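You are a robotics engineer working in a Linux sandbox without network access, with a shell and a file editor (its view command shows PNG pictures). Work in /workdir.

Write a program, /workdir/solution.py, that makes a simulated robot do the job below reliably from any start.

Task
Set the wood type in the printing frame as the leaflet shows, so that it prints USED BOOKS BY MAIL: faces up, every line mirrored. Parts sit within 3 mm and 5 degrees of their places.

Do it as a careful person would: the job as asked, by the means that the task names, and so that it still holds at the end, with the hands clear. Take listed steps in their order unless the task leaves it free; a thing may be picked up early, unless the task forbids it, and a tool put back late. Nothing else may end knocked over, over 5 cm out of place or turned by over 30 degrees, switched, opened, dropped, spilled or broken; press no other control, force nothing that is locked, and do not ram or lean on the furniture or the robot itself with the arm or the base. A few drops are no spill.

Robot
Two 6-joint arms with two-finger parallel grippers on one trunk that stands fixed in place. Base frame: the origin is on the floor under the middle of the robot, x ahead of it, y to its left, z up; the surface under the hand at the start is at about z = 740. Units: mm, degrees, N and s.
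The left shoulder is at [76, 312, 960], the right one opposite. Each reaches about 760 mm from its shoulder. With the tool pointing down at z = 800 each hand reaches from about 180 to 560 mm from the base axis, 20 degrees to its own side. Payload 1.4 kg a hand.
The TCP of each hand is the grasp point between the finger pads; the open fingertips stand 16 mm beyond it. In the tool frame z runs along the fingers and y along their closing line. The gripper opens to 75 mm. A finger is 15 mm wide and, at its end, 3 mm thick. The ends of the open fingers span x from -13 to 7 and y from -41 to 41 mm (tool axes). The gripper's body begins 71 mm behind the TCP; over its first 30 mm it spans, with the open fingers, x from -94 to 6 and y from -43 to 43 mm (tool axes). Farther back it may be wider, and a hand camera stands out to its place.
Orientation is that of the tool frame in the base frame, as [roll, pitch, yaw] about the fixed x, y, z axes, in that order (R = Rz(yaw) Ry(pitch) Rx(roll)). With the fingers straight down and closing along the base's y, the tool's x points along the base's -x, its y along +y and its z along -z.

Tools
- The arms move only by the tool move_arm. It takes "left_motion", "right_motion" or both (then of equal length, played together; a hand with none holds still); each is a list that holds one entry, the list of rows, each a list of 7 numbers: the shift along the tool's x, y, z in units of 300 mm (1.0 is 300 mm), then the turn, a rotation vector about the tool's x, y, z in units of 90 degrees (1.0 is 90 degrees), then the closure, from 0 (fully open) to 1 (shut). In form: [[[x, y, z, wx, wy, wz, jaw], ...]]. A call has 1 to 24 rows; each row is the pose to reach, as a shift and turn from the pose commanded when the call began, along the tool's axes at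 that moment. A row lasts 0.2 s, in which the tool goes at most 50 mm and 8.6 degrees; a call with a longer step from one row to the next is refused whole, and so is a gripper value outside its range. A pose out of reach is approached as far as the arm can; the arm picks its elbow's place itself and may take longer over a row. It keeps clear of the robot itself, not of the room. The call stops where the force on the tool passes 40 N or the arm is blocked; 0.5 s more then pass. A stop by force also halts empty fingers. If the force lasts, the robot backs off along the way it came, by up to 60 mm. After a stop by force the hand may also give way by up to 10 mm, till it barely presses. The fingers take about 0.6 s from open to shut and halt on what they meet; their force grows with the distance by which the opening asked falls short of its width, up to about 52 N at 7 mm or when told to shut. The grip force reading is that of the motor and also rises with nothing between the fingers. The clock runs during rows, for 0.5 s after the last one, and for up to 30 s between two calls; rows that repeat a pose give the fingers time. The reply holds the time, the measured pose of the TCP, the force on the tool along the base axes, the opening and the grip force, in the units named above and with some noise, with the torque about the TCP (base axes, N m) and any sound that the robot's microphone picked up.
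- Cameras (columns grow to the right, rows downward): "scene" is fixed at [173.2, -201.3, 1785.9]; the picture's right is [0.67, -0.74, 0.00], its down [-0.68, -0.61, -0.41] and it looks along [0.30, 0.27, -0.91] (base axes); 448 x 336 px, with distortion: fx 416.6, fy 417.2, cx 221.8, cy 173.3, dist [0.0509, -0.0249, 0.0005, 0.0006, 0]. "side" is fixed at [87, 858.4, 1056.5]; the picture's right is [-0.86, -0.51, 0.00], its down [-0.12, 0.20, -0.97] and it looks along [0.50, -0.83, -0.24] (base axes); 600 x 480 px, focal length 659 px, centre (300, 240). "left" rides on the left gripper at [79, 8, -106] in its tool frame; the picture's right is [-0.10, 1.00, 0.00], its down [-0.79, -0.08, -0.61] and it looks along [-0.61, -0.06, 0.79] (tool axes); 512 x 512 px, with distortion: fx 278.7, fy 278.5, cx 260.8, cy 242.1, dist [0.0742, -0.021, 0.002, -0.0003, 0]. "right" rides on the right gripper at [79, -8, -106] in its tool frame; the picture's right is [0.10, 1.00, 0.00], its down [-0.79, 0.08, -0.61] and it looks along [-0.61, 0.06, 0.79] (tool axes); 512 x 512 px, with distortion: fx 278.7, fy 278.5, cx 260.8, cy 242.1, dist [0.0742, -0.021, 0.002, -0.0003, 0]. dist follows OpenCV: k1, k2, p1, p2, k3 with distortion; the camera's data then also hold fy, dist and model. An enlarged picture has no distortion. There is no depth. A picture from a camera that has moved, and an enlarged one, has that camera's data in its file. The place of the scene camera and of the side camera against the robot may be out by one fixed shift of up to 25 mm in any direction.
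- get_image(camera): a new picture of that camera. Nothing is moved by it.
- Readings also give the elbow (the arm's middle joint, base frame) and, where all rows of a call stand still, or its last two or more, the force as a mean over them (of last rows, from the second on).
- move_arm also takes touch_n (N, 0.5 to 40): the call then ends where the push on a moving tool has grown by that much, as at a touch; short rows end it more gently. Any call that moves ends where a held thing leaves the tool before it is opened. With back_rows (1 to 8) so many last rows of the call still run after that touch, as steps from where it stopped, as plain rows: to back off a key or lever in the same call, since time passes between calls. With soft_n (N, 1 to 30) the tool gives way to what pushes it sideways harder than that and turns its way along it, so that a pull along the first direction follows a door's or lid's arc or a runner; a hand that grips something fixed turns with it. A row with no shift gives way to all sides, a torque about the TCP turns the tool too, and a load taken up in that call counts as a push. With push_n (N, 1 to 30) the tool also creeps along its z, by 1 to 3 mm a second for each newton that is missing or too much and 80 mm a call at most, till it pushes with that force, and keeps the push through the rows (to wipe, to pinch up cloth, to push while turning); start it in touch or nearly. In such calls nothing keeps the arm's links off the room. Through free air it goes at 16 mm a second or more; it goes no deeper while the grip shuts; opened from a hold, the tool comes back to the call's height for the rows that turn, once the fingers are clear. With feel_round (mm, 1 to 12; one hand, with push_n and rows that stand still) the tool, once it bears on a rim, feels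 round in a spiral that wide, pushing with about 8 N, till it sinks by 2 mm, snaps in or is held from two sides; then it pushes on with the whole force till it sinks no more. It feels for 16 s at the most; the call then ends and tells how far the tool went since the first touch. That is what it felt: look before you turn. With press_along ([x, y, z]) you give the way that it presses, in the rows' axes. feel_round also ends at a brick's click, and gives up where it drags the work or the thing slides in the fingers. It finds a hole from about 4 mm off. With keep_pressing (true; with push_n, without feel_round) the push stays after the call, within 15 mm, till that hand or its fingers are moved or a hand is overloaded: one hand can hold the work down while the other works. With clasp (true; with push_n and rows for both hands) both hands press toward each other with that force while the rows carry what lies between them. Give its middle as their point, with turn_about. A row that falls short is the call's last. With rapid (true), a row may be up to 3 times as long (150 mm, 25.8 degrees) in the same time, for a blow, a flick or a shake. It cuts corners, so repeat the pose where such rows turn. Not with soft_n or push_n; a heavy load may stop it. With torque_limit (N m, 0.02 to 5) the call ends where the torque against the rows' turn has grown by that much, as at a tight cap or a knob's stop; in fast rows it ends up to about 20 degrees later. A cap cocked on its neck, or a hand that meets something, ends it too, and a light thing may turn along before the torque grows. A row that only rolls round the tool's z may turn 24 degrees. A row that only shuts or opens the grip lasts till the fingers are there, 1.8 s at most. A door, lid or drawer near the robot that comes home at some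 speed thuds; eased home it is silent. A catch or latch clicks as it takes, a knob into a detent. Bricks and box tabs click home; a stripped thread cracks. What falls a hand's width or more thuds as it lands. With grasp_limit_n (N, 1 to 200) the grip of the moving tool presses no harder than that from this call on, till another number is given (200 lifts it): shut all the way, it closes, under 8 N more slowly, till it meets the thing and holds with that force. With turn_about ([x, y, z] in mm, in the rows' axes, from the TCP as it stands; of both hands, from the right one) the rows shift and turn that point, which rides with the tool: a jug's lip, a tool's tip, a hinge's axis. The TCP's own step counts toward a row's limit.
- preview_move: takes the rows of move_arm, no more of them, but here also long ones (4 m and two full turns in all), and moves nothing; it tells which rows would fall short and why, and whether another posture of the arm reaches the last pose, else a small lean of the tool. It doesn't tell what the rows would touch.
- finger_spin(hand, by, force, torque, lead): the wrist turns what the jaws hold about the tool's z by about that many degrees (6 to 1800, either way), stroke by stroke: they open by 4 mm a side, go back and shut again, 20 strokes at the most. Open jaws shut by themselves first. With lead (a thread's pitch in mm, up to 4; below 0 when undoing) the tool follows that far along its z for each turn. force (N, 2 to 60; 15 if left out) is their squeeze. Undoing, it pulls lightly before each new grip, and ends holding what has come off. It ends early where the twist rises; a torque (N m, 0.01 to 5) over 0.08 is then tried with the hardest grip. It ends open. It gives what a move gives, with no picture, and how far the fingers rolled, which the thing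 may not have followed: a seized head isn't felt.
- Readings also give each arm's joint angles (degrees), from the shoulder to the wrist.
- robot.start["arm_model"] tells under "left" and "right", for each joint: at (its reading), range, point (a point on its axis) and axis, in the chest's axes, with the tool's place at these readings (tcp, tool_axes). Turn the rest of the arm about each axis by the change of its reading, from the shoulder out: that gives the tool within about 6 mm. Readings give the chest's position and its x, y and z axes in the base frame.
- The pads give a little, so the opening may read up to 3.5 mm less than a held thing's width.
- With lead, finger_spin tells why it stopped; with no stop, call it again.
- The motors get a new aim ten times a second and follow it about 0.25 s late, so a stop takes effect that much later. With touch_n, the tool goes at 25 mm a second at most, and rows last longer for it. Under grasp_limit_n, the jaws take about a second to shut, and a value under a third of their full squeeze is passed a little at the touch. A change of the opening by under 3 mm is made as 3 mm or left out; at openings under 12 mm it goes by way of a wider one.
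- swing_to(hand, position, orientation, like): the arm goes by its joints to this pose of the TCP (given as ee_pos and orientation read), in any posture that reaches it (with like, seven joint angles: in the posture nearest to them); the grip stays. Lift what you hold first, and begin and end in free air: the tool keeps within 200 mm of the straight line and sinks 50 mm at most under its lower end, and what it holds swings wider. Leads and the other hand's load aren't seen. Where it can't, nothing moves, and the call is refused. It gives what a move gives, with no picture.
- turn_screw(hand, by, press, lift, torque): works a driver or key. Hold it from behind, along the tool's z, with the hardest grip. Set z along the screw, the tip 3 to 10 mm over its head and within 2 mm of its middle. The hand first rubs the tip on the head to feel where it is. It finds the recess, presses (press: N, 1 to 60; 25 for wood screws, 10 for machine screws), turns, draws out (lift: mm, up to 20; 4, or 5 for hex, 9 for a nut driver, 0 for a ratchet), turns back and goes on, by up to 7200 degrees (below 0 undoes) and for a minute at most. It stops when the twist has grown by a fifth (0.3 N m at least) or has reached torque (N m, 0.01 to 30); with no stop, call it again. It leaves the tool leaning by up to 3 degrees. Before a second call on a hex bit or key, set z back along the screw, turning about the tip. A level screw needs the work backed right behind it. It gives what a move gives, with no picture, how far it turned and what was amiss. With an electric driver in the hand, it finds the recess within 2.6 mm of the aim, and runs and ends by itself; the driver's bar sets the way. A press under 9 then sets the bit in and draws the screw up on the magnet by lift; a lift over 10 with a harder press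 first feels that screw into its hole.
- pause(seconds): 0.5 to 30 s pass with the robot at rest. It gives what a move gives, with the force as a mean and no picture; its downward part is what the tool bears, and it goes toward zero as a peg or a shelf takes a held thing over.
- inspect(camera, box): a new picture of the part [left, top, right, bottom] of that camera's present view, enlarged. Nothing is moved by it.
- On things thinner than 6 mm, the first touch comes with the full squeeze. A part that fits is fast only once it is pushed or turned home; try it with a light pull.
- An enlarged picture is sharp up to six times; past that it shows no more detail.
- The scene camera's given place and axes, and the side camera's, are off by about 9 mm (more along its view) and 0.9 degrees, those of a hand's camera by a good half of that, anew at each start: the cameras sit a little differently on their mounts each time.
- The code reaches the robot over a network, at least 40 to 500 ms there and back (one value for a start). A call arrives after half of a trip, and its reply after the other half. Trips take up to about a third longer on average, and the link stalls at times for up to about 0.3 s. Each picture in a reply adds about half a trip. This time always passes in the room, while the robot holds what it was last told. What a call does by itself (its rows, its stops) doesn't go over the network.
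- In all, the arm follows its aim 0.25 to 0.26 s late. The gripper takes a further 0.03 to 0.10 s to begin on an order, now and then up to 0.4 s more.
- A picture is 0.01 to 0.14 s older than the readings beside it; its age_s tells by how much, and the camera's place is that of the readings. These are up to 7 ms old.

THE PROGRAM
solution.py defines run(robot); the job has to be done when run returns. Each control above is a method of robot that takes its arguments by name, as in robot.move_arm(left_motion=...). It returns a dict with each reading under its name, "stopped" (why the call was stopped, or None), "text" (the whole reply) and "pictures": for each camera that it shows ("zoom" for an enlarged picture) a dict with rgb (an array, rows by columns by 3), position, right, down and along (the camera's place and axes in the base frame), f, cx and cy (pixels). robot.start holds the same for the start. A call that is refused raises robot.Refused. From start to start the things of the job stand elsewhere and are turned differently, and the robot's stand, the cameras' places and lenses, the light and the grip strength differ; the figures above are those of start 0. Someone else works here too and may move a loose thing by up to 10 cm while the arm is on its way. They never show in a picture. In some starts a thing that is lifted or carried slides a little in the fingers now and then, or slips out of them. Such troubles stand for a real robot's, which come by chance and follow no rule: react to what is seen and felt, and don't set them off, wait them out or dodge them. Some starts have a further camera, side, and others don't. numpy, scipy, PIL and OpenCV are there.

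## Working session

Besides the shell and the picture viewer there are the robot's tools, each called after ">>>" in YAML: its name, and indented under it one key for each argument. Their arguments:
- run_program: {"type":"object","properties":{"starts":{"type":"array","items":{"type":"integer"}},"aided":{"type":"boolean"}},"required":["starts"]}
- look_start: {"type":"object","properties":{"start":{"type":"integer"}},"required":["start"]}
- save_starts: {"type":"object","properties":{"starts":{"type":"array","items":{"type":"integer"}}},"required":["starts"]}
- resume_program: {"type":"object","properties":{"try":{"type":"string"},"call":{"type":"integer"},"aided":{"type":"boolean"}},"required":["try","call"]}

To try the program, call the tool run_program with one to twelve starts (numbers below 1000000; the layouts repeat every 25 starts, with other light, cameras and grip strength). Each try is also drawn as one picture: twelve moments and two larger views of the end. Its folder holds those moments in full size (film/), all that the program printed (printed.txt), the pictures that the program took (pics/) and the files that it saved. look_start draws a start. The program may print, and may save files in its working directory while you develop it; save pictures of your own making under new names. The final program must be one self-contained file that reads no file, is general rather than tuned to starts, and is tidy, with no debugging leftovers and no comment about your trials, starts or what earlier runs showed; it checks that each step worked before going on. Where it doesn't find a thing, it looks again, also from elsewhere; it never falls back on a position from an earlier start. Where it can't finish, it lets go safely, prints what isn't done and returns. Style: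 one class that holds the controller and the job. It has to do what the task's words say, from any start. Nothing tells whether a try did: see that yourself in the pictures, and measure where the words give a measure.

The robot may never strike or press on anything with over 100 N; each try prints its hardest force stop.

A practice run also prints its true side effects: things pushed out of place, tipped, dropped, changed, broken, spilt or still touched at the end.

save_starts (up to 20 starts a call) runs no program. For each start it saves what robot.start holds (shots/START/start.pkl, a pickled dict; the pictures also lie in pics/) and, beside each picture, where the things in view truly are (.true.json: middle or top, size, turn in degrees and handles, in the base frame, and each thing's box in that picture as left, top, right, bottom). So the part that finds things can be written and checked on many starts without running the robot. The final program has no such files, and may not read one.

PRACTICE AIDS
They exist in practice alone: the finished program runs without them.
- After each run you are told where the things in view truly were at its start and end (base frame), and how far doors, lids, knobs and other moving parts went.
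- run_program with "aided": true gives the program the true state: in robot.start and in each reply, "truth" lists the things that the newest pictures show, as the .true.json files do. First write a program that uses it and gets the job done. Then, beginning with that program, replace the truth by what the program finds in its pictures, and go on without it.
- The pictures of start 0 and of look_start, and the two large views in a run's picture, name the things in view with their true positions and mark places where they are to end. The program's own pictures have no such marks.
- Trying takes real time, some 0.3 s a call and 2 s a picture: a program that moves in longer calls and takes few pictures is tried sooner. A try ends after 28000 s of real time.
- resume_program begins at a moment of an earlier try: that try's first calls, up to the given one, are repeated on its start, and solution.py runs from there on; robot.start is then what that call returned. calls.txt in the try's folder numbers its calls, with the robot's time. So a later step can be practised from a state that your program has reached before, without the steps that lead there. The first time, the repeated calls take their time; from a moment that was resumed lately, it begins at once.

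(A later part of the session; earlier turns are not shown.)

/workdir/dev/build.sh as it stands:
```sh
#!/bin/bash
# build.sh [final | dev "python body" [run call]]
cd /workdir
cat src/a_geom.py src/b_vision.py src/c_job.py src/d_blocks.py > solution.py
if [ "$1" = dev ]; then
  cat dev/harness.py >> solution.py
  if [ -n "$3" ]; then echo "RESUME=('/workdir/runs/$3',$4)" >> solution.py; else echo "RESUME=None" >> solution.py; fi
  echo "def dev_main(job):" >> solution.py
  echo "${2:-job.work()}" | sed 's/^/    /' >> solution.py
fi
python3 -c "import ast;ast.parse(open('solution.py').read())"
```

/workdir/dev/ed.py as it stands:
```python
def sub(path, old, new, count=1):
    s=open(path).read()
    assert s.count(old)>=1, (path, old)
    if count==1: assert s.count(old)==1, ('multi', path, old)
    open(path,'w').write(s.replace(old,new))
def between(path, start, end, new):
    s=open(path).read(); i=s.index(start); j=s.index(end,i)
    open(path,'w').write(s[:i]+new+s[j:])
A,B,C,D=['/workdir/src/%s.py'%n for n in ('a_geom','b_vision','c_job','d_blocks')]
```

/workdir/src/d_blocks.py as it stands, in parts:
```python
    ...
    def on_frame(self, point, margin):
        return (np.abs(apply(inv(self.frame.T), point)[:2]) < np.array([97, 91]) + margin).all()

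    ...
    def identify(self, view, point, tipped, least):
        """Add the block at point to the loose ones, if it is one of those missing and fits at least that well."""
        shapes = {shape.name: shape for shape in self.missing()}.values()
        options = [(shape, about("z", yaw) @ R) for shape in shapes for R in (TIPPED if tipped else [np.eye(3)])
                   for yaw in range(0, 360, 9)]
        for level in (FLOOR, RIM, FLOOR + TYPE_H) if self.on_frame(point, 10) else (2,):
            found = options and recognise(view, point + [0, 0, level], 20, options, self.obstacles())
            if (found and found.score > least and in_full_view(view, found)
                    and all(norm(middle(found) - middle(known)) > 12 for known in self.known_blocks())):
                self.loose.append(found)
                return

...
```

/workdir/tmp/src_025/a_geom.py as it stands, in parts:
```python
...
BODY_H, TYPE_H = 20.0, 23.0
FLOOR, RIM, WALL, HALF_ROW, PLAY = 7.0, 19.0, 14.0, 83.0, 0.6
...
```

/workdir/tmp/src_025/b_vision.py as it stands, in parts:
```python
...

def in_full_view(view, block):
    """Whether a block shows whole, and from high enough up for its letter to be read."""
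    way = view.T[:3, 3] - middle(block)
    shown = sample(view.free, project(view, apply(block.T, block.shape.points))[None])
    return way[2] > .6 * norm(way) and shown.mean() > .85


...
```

```bash
cd /workdir && sed -n 1524,1640p runs/022_start6/log.txt | grep -v "drive" | cut -c1-190 | head -70
```

```text
[724 1288s] CK take_stock
[724 1288s] take_stock
[724 1288s]  free_hands
[725 1288s]   grip left (80.5,) 74.5 0.1
[726 1290s]  find_frame
[728 1292s]   look scene [430.   0. 740.] 300 f 584
[728 1292s]   spot_frame view [430.   0. 740.] 240 range(0, 360, 6)
[728 1292s]    -> {T=<[373.9  23.5 739.6] y-59.4 t0.7> score=0.90}
[729 1292s]   look scene [373.9  23.5 739.6] 150 f 1153
[729 1292s]   spot_frame view [373.9  23.5 739.6] 15 [-59.45]
[729 1292s]    -> {T=<[374.2  23.8 739. ] y-59.4 t0.7> score=0.91}
[729 1292s]  CK proofread
[729 1292s]  proofread
[730 1292s]   look scene [375.7  23.5 740. ] 145 f 1200
[730 1292s]   spot_frame view [375.7  23.5 740. ] 15 [-59.29]
[730 1292s]    -> {T=<[374.2  23.8 739.1] y-59.4 t0.7> score=0.90}
[730 1292s]   seat slot(star,-67,59) 0 [-0.1  0.1  0.2  0.7  0.3 -0. ] 0.98 face 0.88
[730 1292s]   seat slot(D,-38,59) 0.12 [ 0.1  0.1 -0.   0.  -0.1 -0.3] 0.97 face 0.82
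[730 1292s]   seat slot(E,-14,59) 0.35 [ 0.4  0.   0.  -0.   0.1 -0.9] 0.98 face 0.81
[730 1292s]   seat slot(S,9,59) 1.39 [ 1.6 -1.3 -0.6  2.1 -0.6  0. ] 0.84 face 0.77
[730 1292s]   seat slot(U,35,59) None [ 2.  -0.3 -0.2  0.5 -0.4 -0.3] 0.51 face 0.77
[730 1292s]   seat slot(star,65,59) 1.67 [ 1.7  0.1  0.4  0.6 -0.4  0.1] 0.97 face 0.87
[730 1292s]   seat slot(large S,-68,0) 0 [-0.2  0.2  0.4  0.3  0.7  0. ] 1.0 face 0.85
[730 1292s]   seat slot(large K,-38,0) 0 [-0.1  0.3  0.3  0.3 -0.   0.1] 0.99 face 0.87
[730 1292s]   seat slot(large O,-4,0) 0 [-0.1 -0.1  0.2  0.8 -0.1  0.2] 0.98 face 0.86
[730 1292s]   seat slot(large O,32,0) 0.07 [ 0.1 -0.2  0.3  0.7 -0.3  0. ] 0.99 face 0.86
[730 1292s]   seat slot(large B,65,0) 0.50 [ 0.5  0.3  0.3  0.1 -0.3  0.1] 0.94 face 0.79
[730 1292s]   seat slot(L,-72,-59) 0.02 [0.  0.2 0.3 0.3 0.2 0.1] 0.99 face 0.9
[730 1292s]   seat slot(I,-54,-59) 0.10 [ 0.1  0.1  0.1  0.  -0.   0.3] 0.95 face 0.81
[730 1292s]   seat slot(A,-34,-59) 0.07 [0.1 0.2 0.2 0.1 0.1 0.2] 1.0 face 0.88
[730 1292s]   seat slot(M,-2,-59) 0.11 [ 0.1 -0.2  0.3  0.4  0.   0.1] 0.98 face 0.8
[730 1292s]   seat slot(blank,22,-59) 0.41 [ 4.  0.  0. -0. -0.  0.] 0.0 face 0.99
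[730 1292s]   seat slot(Y,43,-59) 0.29 [ 0.3  0.3  0.3  0.1 -0.3  0.1] 1.0 face 0.86
[730 1292s]   seat slot(B,68,-59) 1.11 [ 1.1 -0.1  0.2  0.3 -0.2 -0.1] 0.97 face 0.78
[730 1292s]  CK survey
[730 1292s]  survey
[731 1292s]   look scene [430.   0. 740.] 420 f 418
[731 1292s]   scan scene [430.   0. 740.] 600 0.78
[732 1292s]    look scene [430.   0. 740.] 600 f 353
[733 1292s]    look scene [347.9  13.1 760. ] 95 f 1784
[733 1292s]    identify [427.4  13.1 740. ] None [('U', 36, -65, 0.58), ('U', 36, 120, 0.71), ('U', 36, -59, 0.97), ('U', 36, 118, 0.53), ('U', 36, -71, 0.69), ('U', 36, 118, 0.52), ('U', 36
[734 1292s]    look scene [439.   20.2 760. ] 95 f 1806
[734 1292s]    identify [428.5  13.5 740. ] None [('U', 36, -60, 0.58), ('U', 36, 118, 0.48), ('U', 36, -61, 0.58), ('U', 36, 120, 0.5), ('U', 36, 118, 0.43), ('U', 36, -61, 0.59)]
[734 1292s]    identify [451.   28.5 740. ] None [('U', 36, 118, 0.48), ('U', 36, -60, 0.58), ('U', 36, 20, 0.08), ('U', 36, -144, 0.13), ('U', 36, -61, 0.58), ('U', 36, 120, 0.5), ('U', 36,
[735 1292s]    look scene [430.   0. 740.] 600 f 353
[736 1292s]    look scene [332.9  -0.8 760. ] 95 f 1759
[737 1292s]    look scene [441.2  21.  760. ] 95 f 1834
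[737 1292s]    identify [428.5  12.8 740. ] None [('U', 36, 44, 0.25), ('U', 36, -136, 0.22), ('U', 36, 19, 0.38), ('U', 36, -161, 0.37), ('U', 36, 54, 0.2), ('U', 36, -127, 0.26), ('U', 36,
[737 1292s]    identify [451.   28.5 740. ] None [('U', 36, 53, 0.28), ('U', 36, -127, 0.21), ('U', 36, -59, 0.54), ('U', 36, 55, 0.31), ('U', 36, 53, 0.15), ('U', 36, -127, 0.17), ('U', 36,
[738 1292s]    look scene [ 669.2 -564.8  760. ] 95 f 1536
[738 1292s]    identify [ 599.9 -568.5  740. ] None [('U', 36, -84, 0.14), ('U', 36, 98, 0.12), ('U', 36, -173, 0.07), ('U', 36, 9, 0.07)]
[738 1292s]    identify [ 651.6 -568.5  740. ] None [('U', 36, -84, 0.15), ('U', 36, 98, 0.1), ('U', 36, -172, 0.07), ('U', 36, 9, 0.09)]
[740 1313s]   !! survey RuntimeError('the left hand is held up')
[740 1313s]  !! take_stock RuntimeError('the left hand is held up')
[740 1313s] CK take_stock
[740 1313s] take_stock
[740 1313s]  free_hands
[741 1314s]   grip left (80.5,) 74.5 0.0
[742 1315s]  find_frame
[744 1320s]   look scene [430.   0. 740.] 300 f 584
[744 1320s]   spot_frame view [430.   0. 740.] 240 range(0, 360, 6)
[744 1320s]    -> {T=<[373.9  23.7 738.9] y-59.4 t0.7> score=0.89}
[745 1320s]   look scene [373.9  23.7 738.9] 150 f 1153
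[745 1320s]   spot_frame view [373.9  23.7 738.9] 15 [-59.43]
[745 1320s]    -> {T=<[374.3  23.9 738.4] y-59.4 t0.9> score=0.91}
[745 1320s]  CK proofread
[745 1320s]  proofread
[746 1320s]   look scene [375.7  23.5 740. ] 145 f 1200
[746 1320s]   spot_frame view [375.7  23.5 740. ] 15 [-59.29]
[746 1320s]    -> {T=<[374.2  24.  738.6] y-59.4 t0.8> score=0.91}
```

```bash
cd /workdir && python3 - <<'E'
exec(open('dev/ed.py').read())
sub(B,'''def in_full_view(view, block):
    """Whether a block shows whole, and from high enough up for its letter to be read."""''','''def in_view(view, block, share):
    """Whether that share of a block shows, and from high enough up for its letter to be read."""''')
sub(B,"shown.mean() > .85","shown.mean() > share")
sub(D,'''        for level in (FLOOR, RIM, FLOOR + TYPE_H) if self.on_frame(point, 10) else (2,):
''','''        levels, share = ((FLOOR, RIM, FLOOR + TYPE_H), .55) if self.on_frame(point, 10) else ((2,), .85)
        for level in levels:
''')
sub(D,"in_full_view(view, found)","in_view(view, found, share)")
E
dev/build.sh dev 'job.work()' 022_start6 740
```

```text
(no output)
```

>>> resume_program:
  try: "runs/022_start6"
  call: 740

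```text
start 6: the program ran to its end; ended at 3385 s after 1542 calls; force stops 1, the hardest at 42 N; side effects: none; picture: runs/026_start6/film.png
truly, at the start (base frame, mm): printing frame middle [515.0, 26.0, 749.0], turned -59.0 degrees; star block middle [635.0, 320.0, 756.0], turned -89.0 degrees; letter u block middle [555.0, 320.0, 756.0], turned -91.0 degrees; letter s block middle [475.0, 248.0, 756.0], turned -90.0 degrees; letter e block middle [555.0, 392.0, 756.0], turned -88.0 degrees; letter d block middle [475.0, -260.0, 756.0], turned -89.0 degrees; star block middle [635.0, -188.0, 756.0], turned -89.0 degrees; large letter b block middle [475.0, 392.0, 756.0], turned -87.0 degrees; large letter o block middle [555.0, -188.0, 756.0], turned -94.0 degrees; large letter o block middle [555.0, 248.0, 756.0], turned -95.0 degrees; large letter k block middle [475.0, -332.0, 756.0], turned -86.0 degrees; large letter s block middle [635.0, 392.0, 756.0], turned -89.0 degrees; letter b block middle [475.0, 320.0, 756.0], turned -87.0 degrees; letter y block middle [475.0, -188.0, 756.0], turned -92.0 degrees; blank block middle [533.0, -268.0, 754.0], turned 103.0 degrees; letter m block middle [635.0, 248.0, 756.0], turned -93.0 degrees
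truly, at the end (base frame, mm): printing frame middle [373.0, 23.0, 749.0], turned -60.0 degrees; star block middle [390.0, 110.0, 758.0], turned -60.0 degrees; letter u block middle [442.0, 21.0, 763.0], turned -60.0 degrees; letter s block middle [429.0, 44.0, 763.0], turned -59.0 degrees; letter e block middle [417.0, 64.0, 758.0], turned -61.0 degrees; letter d block middle [405.0, 85.0, 758.0], turned -60.0 degrees; star block middle [457.0, -5.0, 758.0], turned -60.0 degrees; large letter b block middle [406.0, -34.0, 758.0], turned -60.0 degrees; large letter o block middle [388.0, -5.0, 758.0], turned -60.0 degrees; large letter o block middle [371.0, 26.0, 758.0], turned -60.0 degrees; large letter k block middle [354.0, 55.0, 758.0], turned -60.0 degrees; large letter s block middle [338.0, 82.0, 758.0], turned -60.0 degrees; letter b block middle [357.0, -67.0, 758.0], turned -60.0 degrees; letter y block middle [344.0, -44.0, 758.0], turned -60.0 degrees; blank block middle [333.0, -26.0, 756.0], turned 120.0 degrees; letter m block middle [321.0, -5.0, 758.0], turned -60.0 degrees
Taking stock again: the U block is not to be seen.
Taking stock again: the U block is not to be seen.
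Taking stock again: the U block is not to be seen.
Taking stock again: the U block is not to be seen.
Taking stock again: the U block is not to be seen.
Taking stock again: the U block is not to be seen.
Taking stock again: the U block is not to be seen.
Taking stock again: the U block is not to be seen.
Taking stock again: the U block is no longer where it lay.
Taking stock again: the U block is not to be seen.
Taking stock again: the U block is no longer where it lay.
Taking stock again: the U block is not to be seen.
Taking stock again: the U block is not to be seen.
Taking stock again: the U block is not to be seen.
Taking stock again: the U block is not to be seen.
Taking stock again: the U block is not to be seen.
Taking stock again: the U block is not to be seen.
Taking stock again: the U block is not to be seen.
Taking stock again: the U block is no longer where it lay.
Taking stock again: the U block is no longer where it lay.
Taking stock again: the U block is not to be seen.
Taking stock again: the U block is no longer where it lay.
Taking stock again: the U block is not to be seen.
Taking stock again: the U block is not to be seen.
Taking stock again: the U block is not to be seen.
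Not set: U
set 17 real 2229 s; calls 2282 ; mishaps 35
```

```bash
cd /workdir; grep -v "drive" runs/026_start6/log.txt | cut -c1-190 | head -42; grep -n "look_into\|press" runs/026_start6/log.txt | head
```

```text
[740 0s] CK take_stock
[740 0s] take_stock
[740 0s]  free_hands
[741 1314s]   grip left (80.5,) 74.5 0.0
[742 1316s]  find_frame
[744 1320s]   look scene [430.   0. 740.] 300 f 584
[744 1320s]   spot_frame view [430.   0. 740.] 240 range(0, 360, 6)
[744 1320s]    -> {T=<[373.9  23.7 738.9] y-59.4 t0.8> score=0.90}
[745 1320s]   look scene [373.9  23.7 738.9] 150 f 1153
[745 1320s]   spot_frame view [373.9  23.7 738.9] 15 [-59.41]
[745 1320s]    -> {T=<[374.3  23.9 738.5] y-59.4 t0.8> score=0.91}
[745 1320s]  CK proofread
[745 1320s]  proofread
[746 1320s]   look scene [375.7  23.5 740. ] 145 f 1200
[746 1320s]   spot_frame view [375.7  23.5 740. ] 15 [-59.29]
[746 1320s]    -> {T=<[374.2  24.  738.6] y-59.4 t0.8> score=0.91}
[746 1320s]   seat slot(star,-67,59) ok [-0.1  0.   0.2  0.6  0.3 -0. ] 0.98 face 0.86
[746 1320s]   seat slot(D,-38,59) ok [ 0.2  0.1  0.  -0.1 -0.1 -0.3] 0.99 face 0.8
[746 1320s]   seat slot(E,-14,59) ok [ 0.4  0.   0.1 -0.1  0.1 -0.8] 0.98 face 0.8
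[746 1320s]   seat slot(S,9,59) ok [ 1.4 -0.7 -0.6  3.1 -0.1 -0. ] 0.75 face 0.72
[746 1320s]   seat slot(U,35,59) None [ 2.1 -0.1 -0.2  0.6 -0.4 -0.3] 0.52 face 0.72
[746 1320s]   seat slot(star,65,59) ok [ 1.8  0.1  0.4  0.4 -0.4  0.1] 0.98 face 0.87
[746 1320s]   seat slot(large S,-68,0) ok [-0.2  0.1  0.5  0.2  0.6  0. ] 1.0 face 0.84
[746 1320s]   seat slot(large K,-38,0) ok [-0.   0.1  0.3  0.  -0.   0.1] 0.99 face 0.87
[746 1320s]   seat slot(large O,-4,0) ok [-0.  -0.1  0.2  0.8 -0.   0.2] 0.98 face 0.85
[746 1320s]   seat slot(large O,32,0) ok [ 0.1 -0.1  0.3  0.9 -0.3  0.1] 0.98 face 0.85
[746 1320s]   seat slot(large B,65,0) ok [ 0.6  0.2  0.4 -0.2 -0.2  0.2] 0.95 face 0.77
[746 1320s]   seat slot(L,-72,-59) ok [0.  0.1 0.3 0.1 0.2 0. ] 0.96 face 0.89
[746 1320s]   seat slot(I,-54,-59) ok [ 0.1  0.1  0.1 -0.1 -0.   0.3] 1.0 face 0.77
[746 1320s]   seat slot(A,-34,-59) ok [ 0.1  0.1  0.2 -0.1  0.1  0.1] 1.0 face 0.89
[746 1320s]   seat slot(M,-2,-59) ok [ 0.2 -0.1  0.4  0.6 -0.1  0.1] 0.98 face 0.79
[746 1320s]   seat slot(blank,22,-59) ok [ 4.9  0.1  0.1 -0.3  0.1  0.1] 0.88 face 0.99
[746 1320s]   look_into slot(blank,22,-59)
[748 1336s]     look right [336.8 -25.8 759. ] 90 f 518
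[748 1336s]    row [-0.7 -2.5  0.3 -0.1  0.7 -0. ] 0.85 2
[748 1336s]    seat slot(blank,22,-59) ok [ 4.3  0.   0.4  0.3  0.  -0. ] 0.88 face 0.96
[748 1336s]   seat slot(Y,43,-59) ok [ 0.4  0.2  0.3 -0.1 -0.3  0.1] 1.0 face 0.81
[748 1336s]   seat slot(B,68,-59) ok [ 1.2 -0.1  0.3  0.4 -0.2 -0. ] 0.97 face 0.76
[748 1336s]  CK survey
[748 1336s]  survey
[750 1342s]   look scene [430.   0. 740.] 420 f 418
[750 1342s]   scan scene [430.   0. 740.] 600 0.78
35:[746 1320s]   look_into slot(blank,22,-59)
```

```bash
cd /workdir && grep -v "drive\|seat slot" runs/026_start6/log.txt | cut -c1-220 | sed -n 22,36p; grep -n -B14 "sight RuntimeError" runs/026_start6/log.txt | grep -v "drive" | cut -c1-260 | head -30
```

```text
[750 1342s]   look scene [430.   0. 740.] 420 f 418
[750 1342s]   scan scene [430.   0. 740.] 600 0.78
[751 1342s]    look scene [430.   0. 740.] 600 f 353
[752 1342s]    look scene [337.4  18.  760. ] 95 f 1781
[753 1342s]    look scene [441.6  21.8 760. ] 95 f 1806
[753 1342s]    identify [451.4  29.2 740. ] None [('U', 36, 118, 0.47), ('U', 36, -61, 0.59), ('U', 36, 21, 0.09), ('U', 36, -149, 0.12), ('U', 36, 118, 0.44), ('U', 36, -61, 0.59), ('U', 36, 22, 0.1), ('U', 36, -149, 0.
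[754 1342s]    look scene [430.   0. 740.] 600 f 353
[755 1342s]    look scene [400.8  -5.8 760. ] 95 f 1808
[755 1342s]    identify [451.   28.7 740. ] None [('U', 36, 53, 0.2), ('U', 36, -127, 0.14), ('U', 36, -60, 0.5), ('U', 36, 17, 0.47), ('U', 36, 54, 0.22), ('U', 36, -128, 0.26), ('U', 36, -59, 0.5), ('U', 36, 17, 0.44),
[756 1349s]   scan left [330.  60. 740.] 190 0.72
[757 1349s]    look left [330.  60. 740.] 190 f 345
[758 1349s]    look left [330.  60. 740.] 190 f 345
[759 1354s]   scan left [560.  80. 740.] 190 0.72
[760 1354s]    look left [560.  80. 740.] 190 f 353
[761 1354s]    look left [446.8  26.8 760. ] 95 f 890
1194-[1278 2044s]   scan scene [430.   0. 740.] 600 0.60
1195-[1279 2044s]    look scene [430.   0. 740.] 600 f 353
1196-[1280 2044s]    look scene [393.6  15.4 760. ] 95 f 1808
1197-[1280 2044s]    identify [451.4  28.9 740. ] {shape=U T=<[439.6  21.5 747. ] y-60.8 t0.4> score=0.60} [('U', 36, 118, 0.47), ('U', 36, -61, 0.6), ('U', 36, 20, 0.08)]
1198-[1280 2044s] CK advance
1199-[1280 2044s] advance slot(U,35,59)
1200-[1280 2044s]  plan {shape=U T=<[439.6  21.5 747. ] y-60.8 t0.4> score=0.60} slot(U,35,59)
1201-[1280 2044s]   -> {cost=2.00 way={arm=right hold=<[-2.1 -0.  29.6] ty-0.0 t0.4> width=36.00 slack=5 cost=2.00 direct=True} rest=None}
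1202-[1280 2044s]  pick {shape=U T=<[439.6  21.5 747. ] y-60.8 t0.4> score=0.60} {arm=right hold=<[-2.1 -0.  29.6] ty-0.0 t0.4> width=36.00 slack=5 cost=2.00 direct=True}
1203-[1281 2045s]   grip right (np.float64(46.0),) 45.4 0.1
1206-[1283 2052s]   sight right {shape=U T=<[439.6  21.5 747. ] y-60.8 t0.4> score=0.60}
1207-[1284 2052s]    look right [439.6  21.5 757. ] 60 f 750
1208:[1284 2052s]    !! sight RuntimeError('the U block is no longer where it lay')
--
1464-[1403 2216s]   scan scene [430.   0. 740.] 600 0.60
1465-[1404 2216s]    look scene [430.   0. 740.] 600 f 353
1466-[1405 2216s]    look scene [398.1  -3.9 760. ] 95 f 1808
1467-[1405 2216s]    identify [451.4  29.1 740. ] {shape=U T=<[437.5  21.1 758.7] y-60.5 t0.4> score=0.60} [('U', 36, 119, 0.47), ('U', 36, -60, 0.57), ('U', 36, 20, 0.07), ('U', 36, 119, 0.44), ('U', 36, -60, 0.6), ('U', 36, 21, 0.08)]
1468-[1405 2216s] CK advance
1469-[1405 2216s] advance slot(U,35,59)
1470-[1405 2216s]  plan {shape=U T=<[437.5  21.1 758.7] y-60.5 t0.4> score=0.60} slot(U,35,59)
1471-[1405 2216s]   -> {cost=2.00 way={arm=right hold=<[-2.1 -0.  25.1] ty0.0 t0.4> width=36.00 slack=5 cost=2.00 direct=True} rest=None}
1472-[1405 2216s]  pick {shape=U T=<[437.5  21.1 758.7] y-60.5 t0.4> score=0.60} {arm=right hold=<[-2.1 -0.  25.1] ty0.0 t0.4> width=36.00 slack=5 cost=2.00 direct=True}
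1473-[1406 2218s]   grip right (np.float64(46.0),) 46.4 0.1
1476-[1408 2224s]   sight right {shape=U T=<[437.5  21.1 758.7] y-60.5 t0.4> score=0.60}
1477-[1409 2224s]    look right [437.5  21.2 768.7] 60 f 739
1478:[1409 2224s]    !! sight RuntimeError('the U block is no longer where it lay')
--
2552-[1899 2865s]   scan scene [430.   0. 740.] 600 0.60
2553-[1900 2865s]    look scene [430.   0. 740.] 600 f 353
```

```bash
cd /workdir && cat dev/show.py; S=520 python3 dev/show.py 026_start6 746 753 761 1284 1409 748
```

```text
exec(open('/workdir/dev/lib.py').read())
from PIL import Image
import os
if os.path.exists('/workdir/tmp/show.png'): os.remove('/workdir/tmp/show.png')
run=sys.argv[1]; ims=[]; S=int(os.environ.get('S',480))
for n in sys.argv[2:]:
    k='b'
    if ':' in n: n,k=n.split(':')
    v=loadview(run,n)
    if k=='b':
        blocks=[f for f in v.fits if f[0] is not None]; frames=[f for f in v.fits if f[0] is None]
        fits=frames[-1:]+([max(blocks,key=lambda f:f[4])] if blocks else [])
    else: fits=v.fits[-int(k):] if int(k) else []
    bodies=[NS(shape=shape_of(l,d),T=T1) for l,d,T0,T1,s in fits]
    print(n,' '.join(f'{l}:{s:.2f}' for l,d,T0,T1,s in v.fits[:14]))
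    im=overlay(v,bodies,S/max(v.rgb.shape[:2])); c=np.zeros((S,S,3),np.uint8); c[:im.shape[0],:im.shape[1]]=im[:S,:S]
    cv2.putText(c,str(n),(5,25),0,.9,(255,0,255),2); ims.append(c)
while len(ims)%3 and len(ims)>3: ims.append(ims[0]*0)
Image.fromarray(np.vstack([np.hstack(ims[i:i+3]) for i in range(0,len(ims),3)])).save('/workdir/tmp/show.png')
746 None:0.90 None:0.91 None:0.30 None:0.31 None:0.33 None:0.34 *:0.98 D:0.99 E:0.98 S:0.75 S:0.62 S:0.30 S:0.30 S:0.26
753 U:0.47 U:0.59 U:0.09 U:0.12 U:0.44 U:0.59 U:0.10 U:0.14 U:0.57 U:0.43 U:0.10 U:0.13
761 U:0.11 U:0.46 U:0.09 U:0.54 U:0.35 U:0.06 U:0.12 U:0.49 U:0.15 U:0.13 U:0.58 U:0.51
1284 U:0.36
1409 U:0.27 U:0.27
748 None:0.52 None:0.85  :0.75  :0.88
```

View /workdir/tmp/show.png

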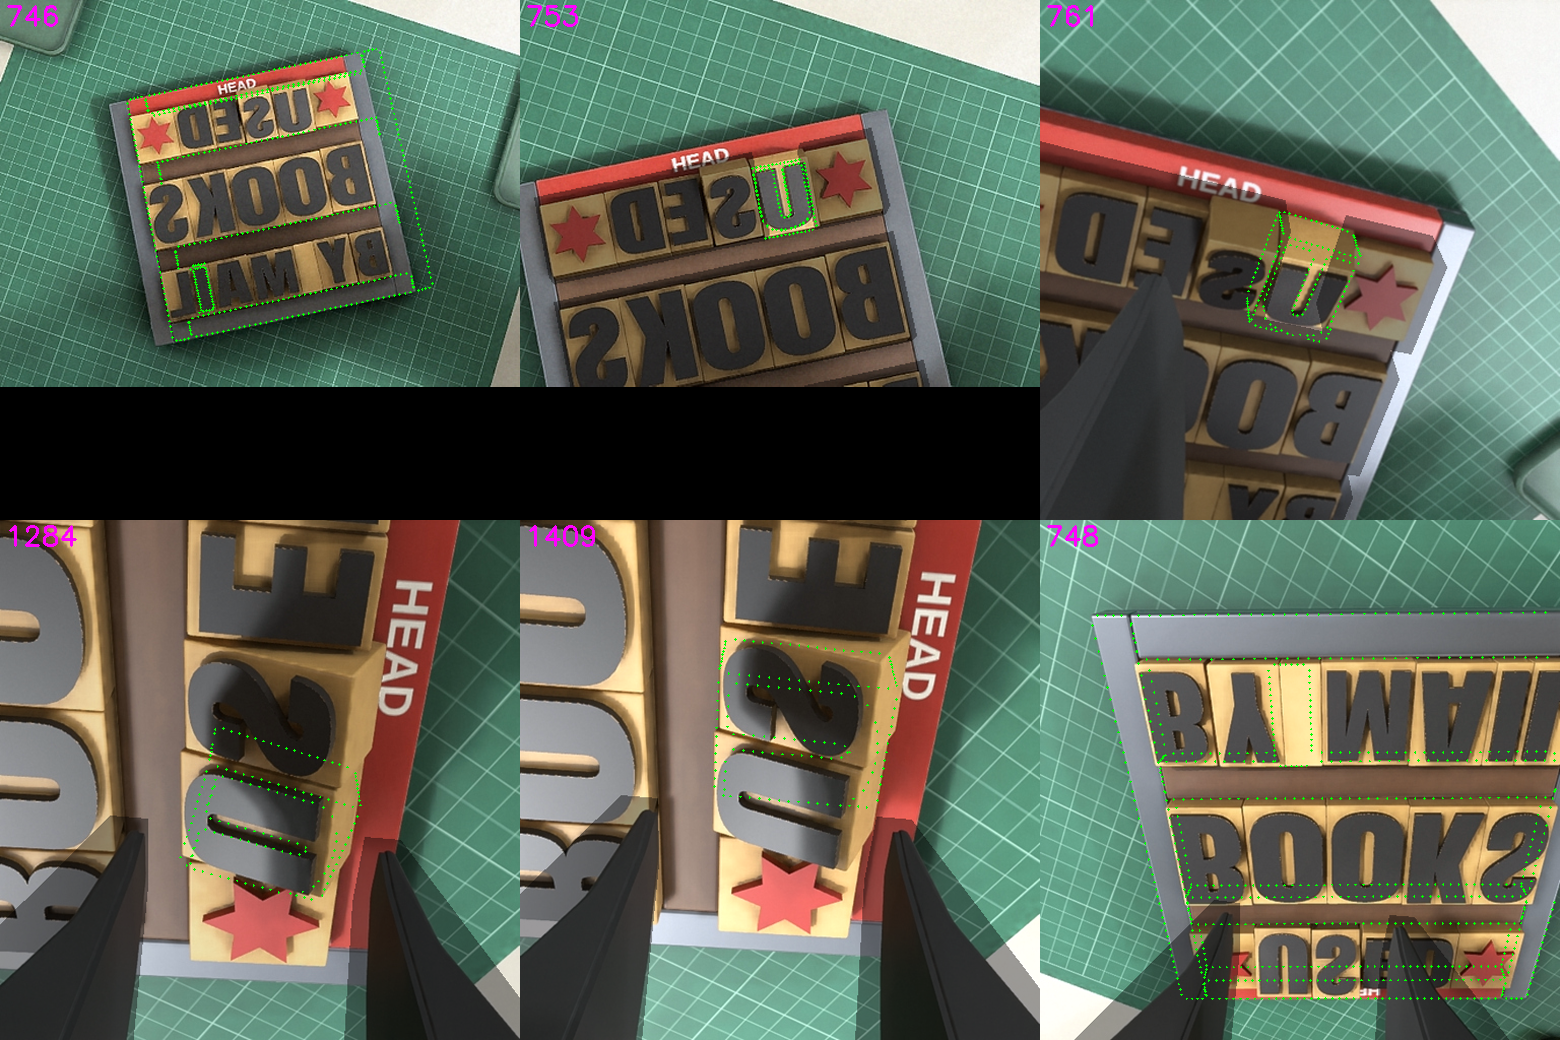

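```bash
cd /workdir && for r in runs/019* runs/020* runs/021* runs/022*; do echo "== $r"; grep -h "Taking stock" $r/printed.txt | cut -c21-140 | sort | uniq -c | sort -rn | head -6; done; grep -l "leaves the tool\|left the tool\|slipped" runs/*/log.txt; grep -h "STOP" runs/*/log.txt | sed 's/.*STOP//' | cut -c1-100 | sed 's/[0-9]\+/N/g' | sort | uniq -c
```

```text
== runs/019_start0
      9 the frame is no longer where it stood.
      7 the blank block cannot be gripped.
      4 something is under the right hand.
      2 the blank block is not to be seen.
      2 the M block cannot be brought over its slot.
      1 the blank block is no longer where it lay.
== runs/019_start1
     24 the frame is no longer where it stood.
      1 the right arm stopped: stopped in row 6 (right hand): the held thing left the tool; the commanded pose is now the measur
== runs/020_start0
      1 the large O block is no longer where it lay.
      1 the blank block is not seen to sit in its slot.
== runs/020_start1
      1 the left arm stopped: stopped in row 22 (left hand): the held thing left the tool; the commanded pose is now the measure
== runs/020_start2
      3 the frame is no longer where it stood.
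      3 the L block is no longer where it lay.
== runs/020_start3
      3 the right arm stopped: stopped in row 3 (right hand): the force on the tool passed its limit at 40 N (the readings are f
      2 the right arm stopped: stopped in row 2 (right hand): the force on the tool passed its limit at 40 N (the readings are f
      1 the right arm stopped: stopped in row 5 (right hand): the held thing left the tool; the commanded pose is now the measur
      1 the right arm stopped: stopped in row 1 (right hand): the held thing left the tool; the commanded pose is now the measur
      1 the frame is no longer where it stood.
== runs/021_start3
== runs/022_start3
     18 the right hand is held up.
      5 the L block cannot be gripped.
      2 something is under the right hand.
== runs/022_start4
      3 the right hand is held up.
      2 the right arm stopped: stopped in row 3 (right hand): the force on the tool passed its limit at 44 N (the readings are f
      2 something is under the left hand.
      1 the right arm stopped: stopped in row 2 (right hand): the force on the tool passed its limit at 42 N (the readings are f
      1 the fingers missed the D block.
== runs/022_start5
      4 the left hand is held up.
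      1 the left arm stopped: stopped in row 2 (left hand): the force on the tool passed its limit at 42 N (the readings are fro
== runs/022_start6
     16 the U block is not to be seen.
      8 the left hand is held up.
      1 the left arm stopped: stopped in row 2 (left hand): the force on the tool passed its limit at 42 N (the readings are fro
== runs/022_start7
      9 the right hand is held up.
      7 the blank block cannot be gripped.
      2 the blank block is no longer where it lay.
      2 the M block does not go into its slot.
      1 the work is not getting on.
      1 the right arm stopped: stopped in row 3 (right hand): the force on the tool passed its limit at 41 N (the readings are f
== runs/022_start8
     24 the right hand is held up.
      1 the right arm stopped: stopped in row 3 (right hand): the force on the tool passed its limit at 41 N (the readings are f
runs/019_start1/log.txt
runs/020_start1/log.txt
runs/020_start3/log.txt
      3  stopped in row N (left hand): the force on the tool passed its limit at N N (the readings are from
      1  stopped in row N (left hand): the held thing left the tool; the commanded pose is now the measured
     12  stopped in row N (right hand): the force on the tool passed its limit at N N (the readings are fro
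      3  stopped in row N (right hand): the held thing left the tool; the commanded pose is now the measured
```

```bash
cd /workdir && for r in 020_start1 020_start3; do echo == $r; grep -n -B9 -A2 "STOP.*left the tool" runs/$r/log.txt | cut -c1-200; done; echo; grep -n -B8 "sight RuntimeError" runs/020_start0/log.txt runs/022_start7/log.txt | cut -c1-200 | head -22
```

```text
== 020_start1
340-[169 334s]    look left [564.  440.9 754.5] 60 f 698
341-[169 334s]    -> True
342-[170 336s]   drive left 1 <[564.  439.4 770.5] ty91.9 t11.0> miss [-0.4 -0.1  0.4] [-0.2  0.2  0. ] lead [-0.1  0.4 -0.6  0.1  0.1  0.2] F [-3.1, -0.7, 0.0] w 52.3
343-[171 337s]   drive left 1 <[564.  439.4 770.5] ty91.9 t11.0> miss [-0.1  0.   0.7] [-0.2  0.1  0. ] lead [ 0.   0.3 -1.3  0.3 -0.   0.2] F [-1.4, -0.4, -0.3] w 52.3
344-[172 339s]   grip left (0, 20) 35.5 16.2
345-[173 341s]   drive left 1 <[563.7 439.8 811.9] ty92.1 t11.1> miss [ 0.7  0.2 -1.1] [-0.   0.1  0. ] lead [-0.7  0.1 -0.2  0.3 -0.1  0.2] F [-2.1, -0.5, -0.1] w 35.5
346-[173 341s]   -> True
347-[173 341s]  CK insert
348-[173 341s]  insert left slot(E,-14,59)
349:[174 347s]       STOP stopped in row 22 (left hand): the held thing left the tool; the commanded pose is now the measured one
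350-[174 347s]    !! drive RuntimeError('the left arm stopped: stopped in row 22 (left hand): the held thing left the tool; the commanded pose is now the measured one')
351-[174 347s]   !! insert RuntimeError('the left arm stopped: stopped in row 22 (left hand): the held thing left the tool; the commanded pose is now the measured one')
== 020_start3
684-[348 584s]   drive right 1 <[ 461.3 -281.9  797.6] ty-86.1 t1.0> miss [-0.2  0.5 -2.1] [ 0.3  0.1 -0.1] lead [ 1.  -1.2  0.3 -0.4 -0.2 -0. ] F [1.0, -0.3, 0.3] w 63.5
685-[349 585s]   drive right 1 <[ 461.3 -281.9  797.6] ty-86.1 t1.0> miss [ 1.5 -0.5  0.8] [-0.3 -0.  -0.1] lead [-0.4 -0.8 -0.4 -0.1 -0.2  0.1] F [1.0, 0.1, 1.0] w 63.5
686-[350 587s]   drive right 1 <[ 461.3 -281.9  797.6] ty-86.1 t1.0> miss [-0.2 -0.5  0.3] [-0.3  0.1 -0.1] lead [ 0.  -0.3 -0.6  0.2 -0.3  0.2] F [1.4, 0.3, 0.4] w 63.5
687-[350 587s]   sight right {shape=large K T=<[ 461.4 -284.1  741.3] y-86.1 t0.0> score=0.99}
688-[351 587s]    look right [ 461.4 -284.1  751.3] 60 f 724
689-[351 587s]    -> True
690-[352 589s]   drive right 1 <[ 461.3 -283.3  766.9] ty-86.1 t1.0> miss [ 0.4 -0.3  1. ] [-0.  -0.3  0.1] lead [ 0.  -0.3 -0.6  0.2 -0.3  0.2] F [0.0, -0.4, 0.8] w 63.5
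691-[353 590s]   drive right 1 <[ 461.3 -283.3  766.9] ty-86.1 t1.0> miss [ 0.4 -0.3  0.9] [-0.  -0.3  0.1] lead [-0.2  0.  -1.5  0.2  0.   0.1] F [0.2, -0.3, 0.3] w 63.5
692-[354 592s]   grip right (0, 20) 47.5 15.7
693:[355 594s]       STOP stopped in row 5 (right hand): the held thing left the tool; the commanded pose is now the measured one
694-[355 594s]    !! drive RuntimeError('the right arm stopped: stopped in row 5 (right hand): the held thing left the tool; the commanded pose is now the measured one')
695-[355 594s]   !! pick RuntimeError('the right arm stopped: stopped in row 5 (right hand): the held thing left the tool; the commanded pose is now the measured one')
--
966-[454 755s]   sight right {shape=large O T=<[ 540.8 -134.3  745.2] y-93.0 t0.0> score=0.99}
967-[455 755s]    look right [ 540.8 -134.3  755.2] 60 f 714
968-[455 755s]    -> True
969-[456 757s]   drive right 1 <[ 541.3 -135.6  765.2] ty86.9 t0.5> miss [-0.  -0.   0.5] [-0.1  0.1 -0.1] lead [-4.2 -3.8 -5.4 -1.4  1.5 -0.1] F [-1.5, -0.8, -0.1] w 63.5
970-[457 758s]   drive right 1 <[ 541.3 -135.6  765.2] ty86.9 t0.5> miss [0.1 0.  0.5] [-0.1  0.1 -0.1] lead [-4.2 -3.8 -5.7 -1.3  1.3  0. ] F [-0.5, -0.1, 0.0] w 63.5
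971-[458 760s]   grip right (0, 20) 47.5 15.8
972-[459 762s]   drive right 1 <[ 541.5 -135.5  807.3] ty86.8 t0.6> miss [ 0.2 -0.9 -0.5] [ 0.1 -0.3 -0. ] lead [-4.3 -2.8 -5.3 -1.3  1.6  0.1] F [-1.9, -0.5, -1.2] w 48.3
973-[459 762s]   -> True
974-[459 762s]  put_down right <[230.  94. 740.] y-90.0 t0.0>
975:[460 762s]       STOP stopped in row 1 (right hand): the held thing left the tool; the commanded pose is now the measured one
976-[460 762s]    !! drive RuntimeError('the right arm stopped: stopped in row 1 (right hand): the held thing left the tool; the commanded pose is now the measured one')
977-[460 762s]   !! put_down RuntimeError('the right arm stopped: stopped in row 1 (right hand): the held thing left the tool; the commanded pose is now the measured one')

runs/020_start0/log.txt-768-[374 632s]  plan {shape=large O T=<[ 560.3 -178.6  748.2] y-93.7 t0.5> score=0.89} slot(large O,32,0)
runs/020_start0/log.txt-769-[374 632s]   -> {cost=0.28 way={arm=right hold=<[-1.9 -0.  25.1] ty0.0 t0.5> width=48.00 slack=8 cost=0.28 direct=True} rest=None}
runs/020_start0/log.txt-770-[374 632s]  pick {shape=large O T=<[ 560.3 -178.6  748.2] y-93.7 t0.5> score=0.89} {arm=right hold=<[-1.9 -0.  25.1] ty0.0 t0.5> width=48.00 slack=8 cost=0.28 direct=True}
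runs/020_start0/log.txt-771-[375 635s]   grip right (np.float64(64.0),) 64.4 0.2
runs/020_start0/log.txt-772-[376 639s]   drive left 14 <[260. 400. 910.] ty0.0 t0.0> miss [-0.5  0.8  1.6] [-0.   0.1 -0.3] lead [ 0.1 -1.  -0.2 -0.1 -0.1  0. ] F [-0.7, 0.3, 0.3] w 57.4
runs/020_start0/log.txt-773-[378 645s]   drive right 20 <[ 560.5 -176.7  804.3] ty-93.7 t0.1> miss [-0.7  0.2 -0.6] [ 0.4 -0.2  0.7] lead [ 0.3  0.  -0.3 -0.2  0.2 -0.3] F [-0.8, 0.0, -0.5] w 64.4
runs/020_start0/log.txt-774-[378 645s]   sight right {shape=large O T=<[ 560.3 -178.6  748.2] y-93.7 t0.5> score=0.89}
runs/020_start0/log.txt-775-[379 645s]    look right [ 560.3 -178.7  758.2] 60 f 751
runs/020_start0/log.txt:776:[379 645s]    !! sight RuntimeError('the large O block is no longer where it lay')
--
runs/022_start7/log.txt-1098-[514 883s] advance slot(A,-34,-59)
runs/022_start7/log.txt-1099-[514 883s]  plan {shape=A T=<[ 545.2 -376.8  745.7] y-95.3 t0.7> score=0.95} slot(A,-34,-59)
runs/022_start7/log.txt-1100-[514 883s]   -> {cost=0.00 way={arm=right hold=<[-1.9 -0.  25.1] ty-180.0 t0.4> width=36.00 slack=8 cost=0.00 direct=True} rest=None}
runs/022_start7/log.txt-1101-[514 883s]  pick {shape=A T=<[ 545.2 -376.8  745.7] y-95.3 t0.7> score=0.95} {arm=right hold=<[-1.9 -0.  25.1] ty-180.0 t0.4> width=36.00 slack=8 cost=0.00 direct=True}
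runs/022_start7/log.txt-1102-[515 886s]   grip right (np.float64(52.0),) 52.6 0.0
runs/022_start7/log.txt-1103-[516 891s]   drive right 16 <[ 545.3 -378.7  801.8] ty84.7 t0.6> miss [-0.6  0.3  1.6] [-0.  -0.1  0.3] lead [ 0.4  0.7 -0.7 -0.1  0.2 -0.1] F [0.2, 0.0, 0.4] w 52.6
runs/022_start7/log.txt-1104-[516 891s]   sight right {shape=A T=<[ 545.2 -376.8  745.7] y-95.3 t0.7> score=0.95}
runs/022_start7/log.txt-1105-[517 891s]    look right [ 545.3 -376.7  755.7] 60 f 719
runs/022_start7/log.txt:1106:[517 891s]    !! sight RuntimeError('the A block is no longer where it lay')
--
runs/022_start7/log.txt-4593-[2102 3333s]  plan {shape=blank T=<[317.  -17.5 770.1] y-75.0 t0.0> score=1.00} None
runs/022_start7/log.txt-4594-[2102 3333s]   -> {cost=4.00 way={arm=left hold=<[-2. -0. 21.] ty90.0 t0.0> width=15.00 slack=8 cost=0.00 direct=False} rest=<[230. -94. 740.] y180.0 t0.0>}
```

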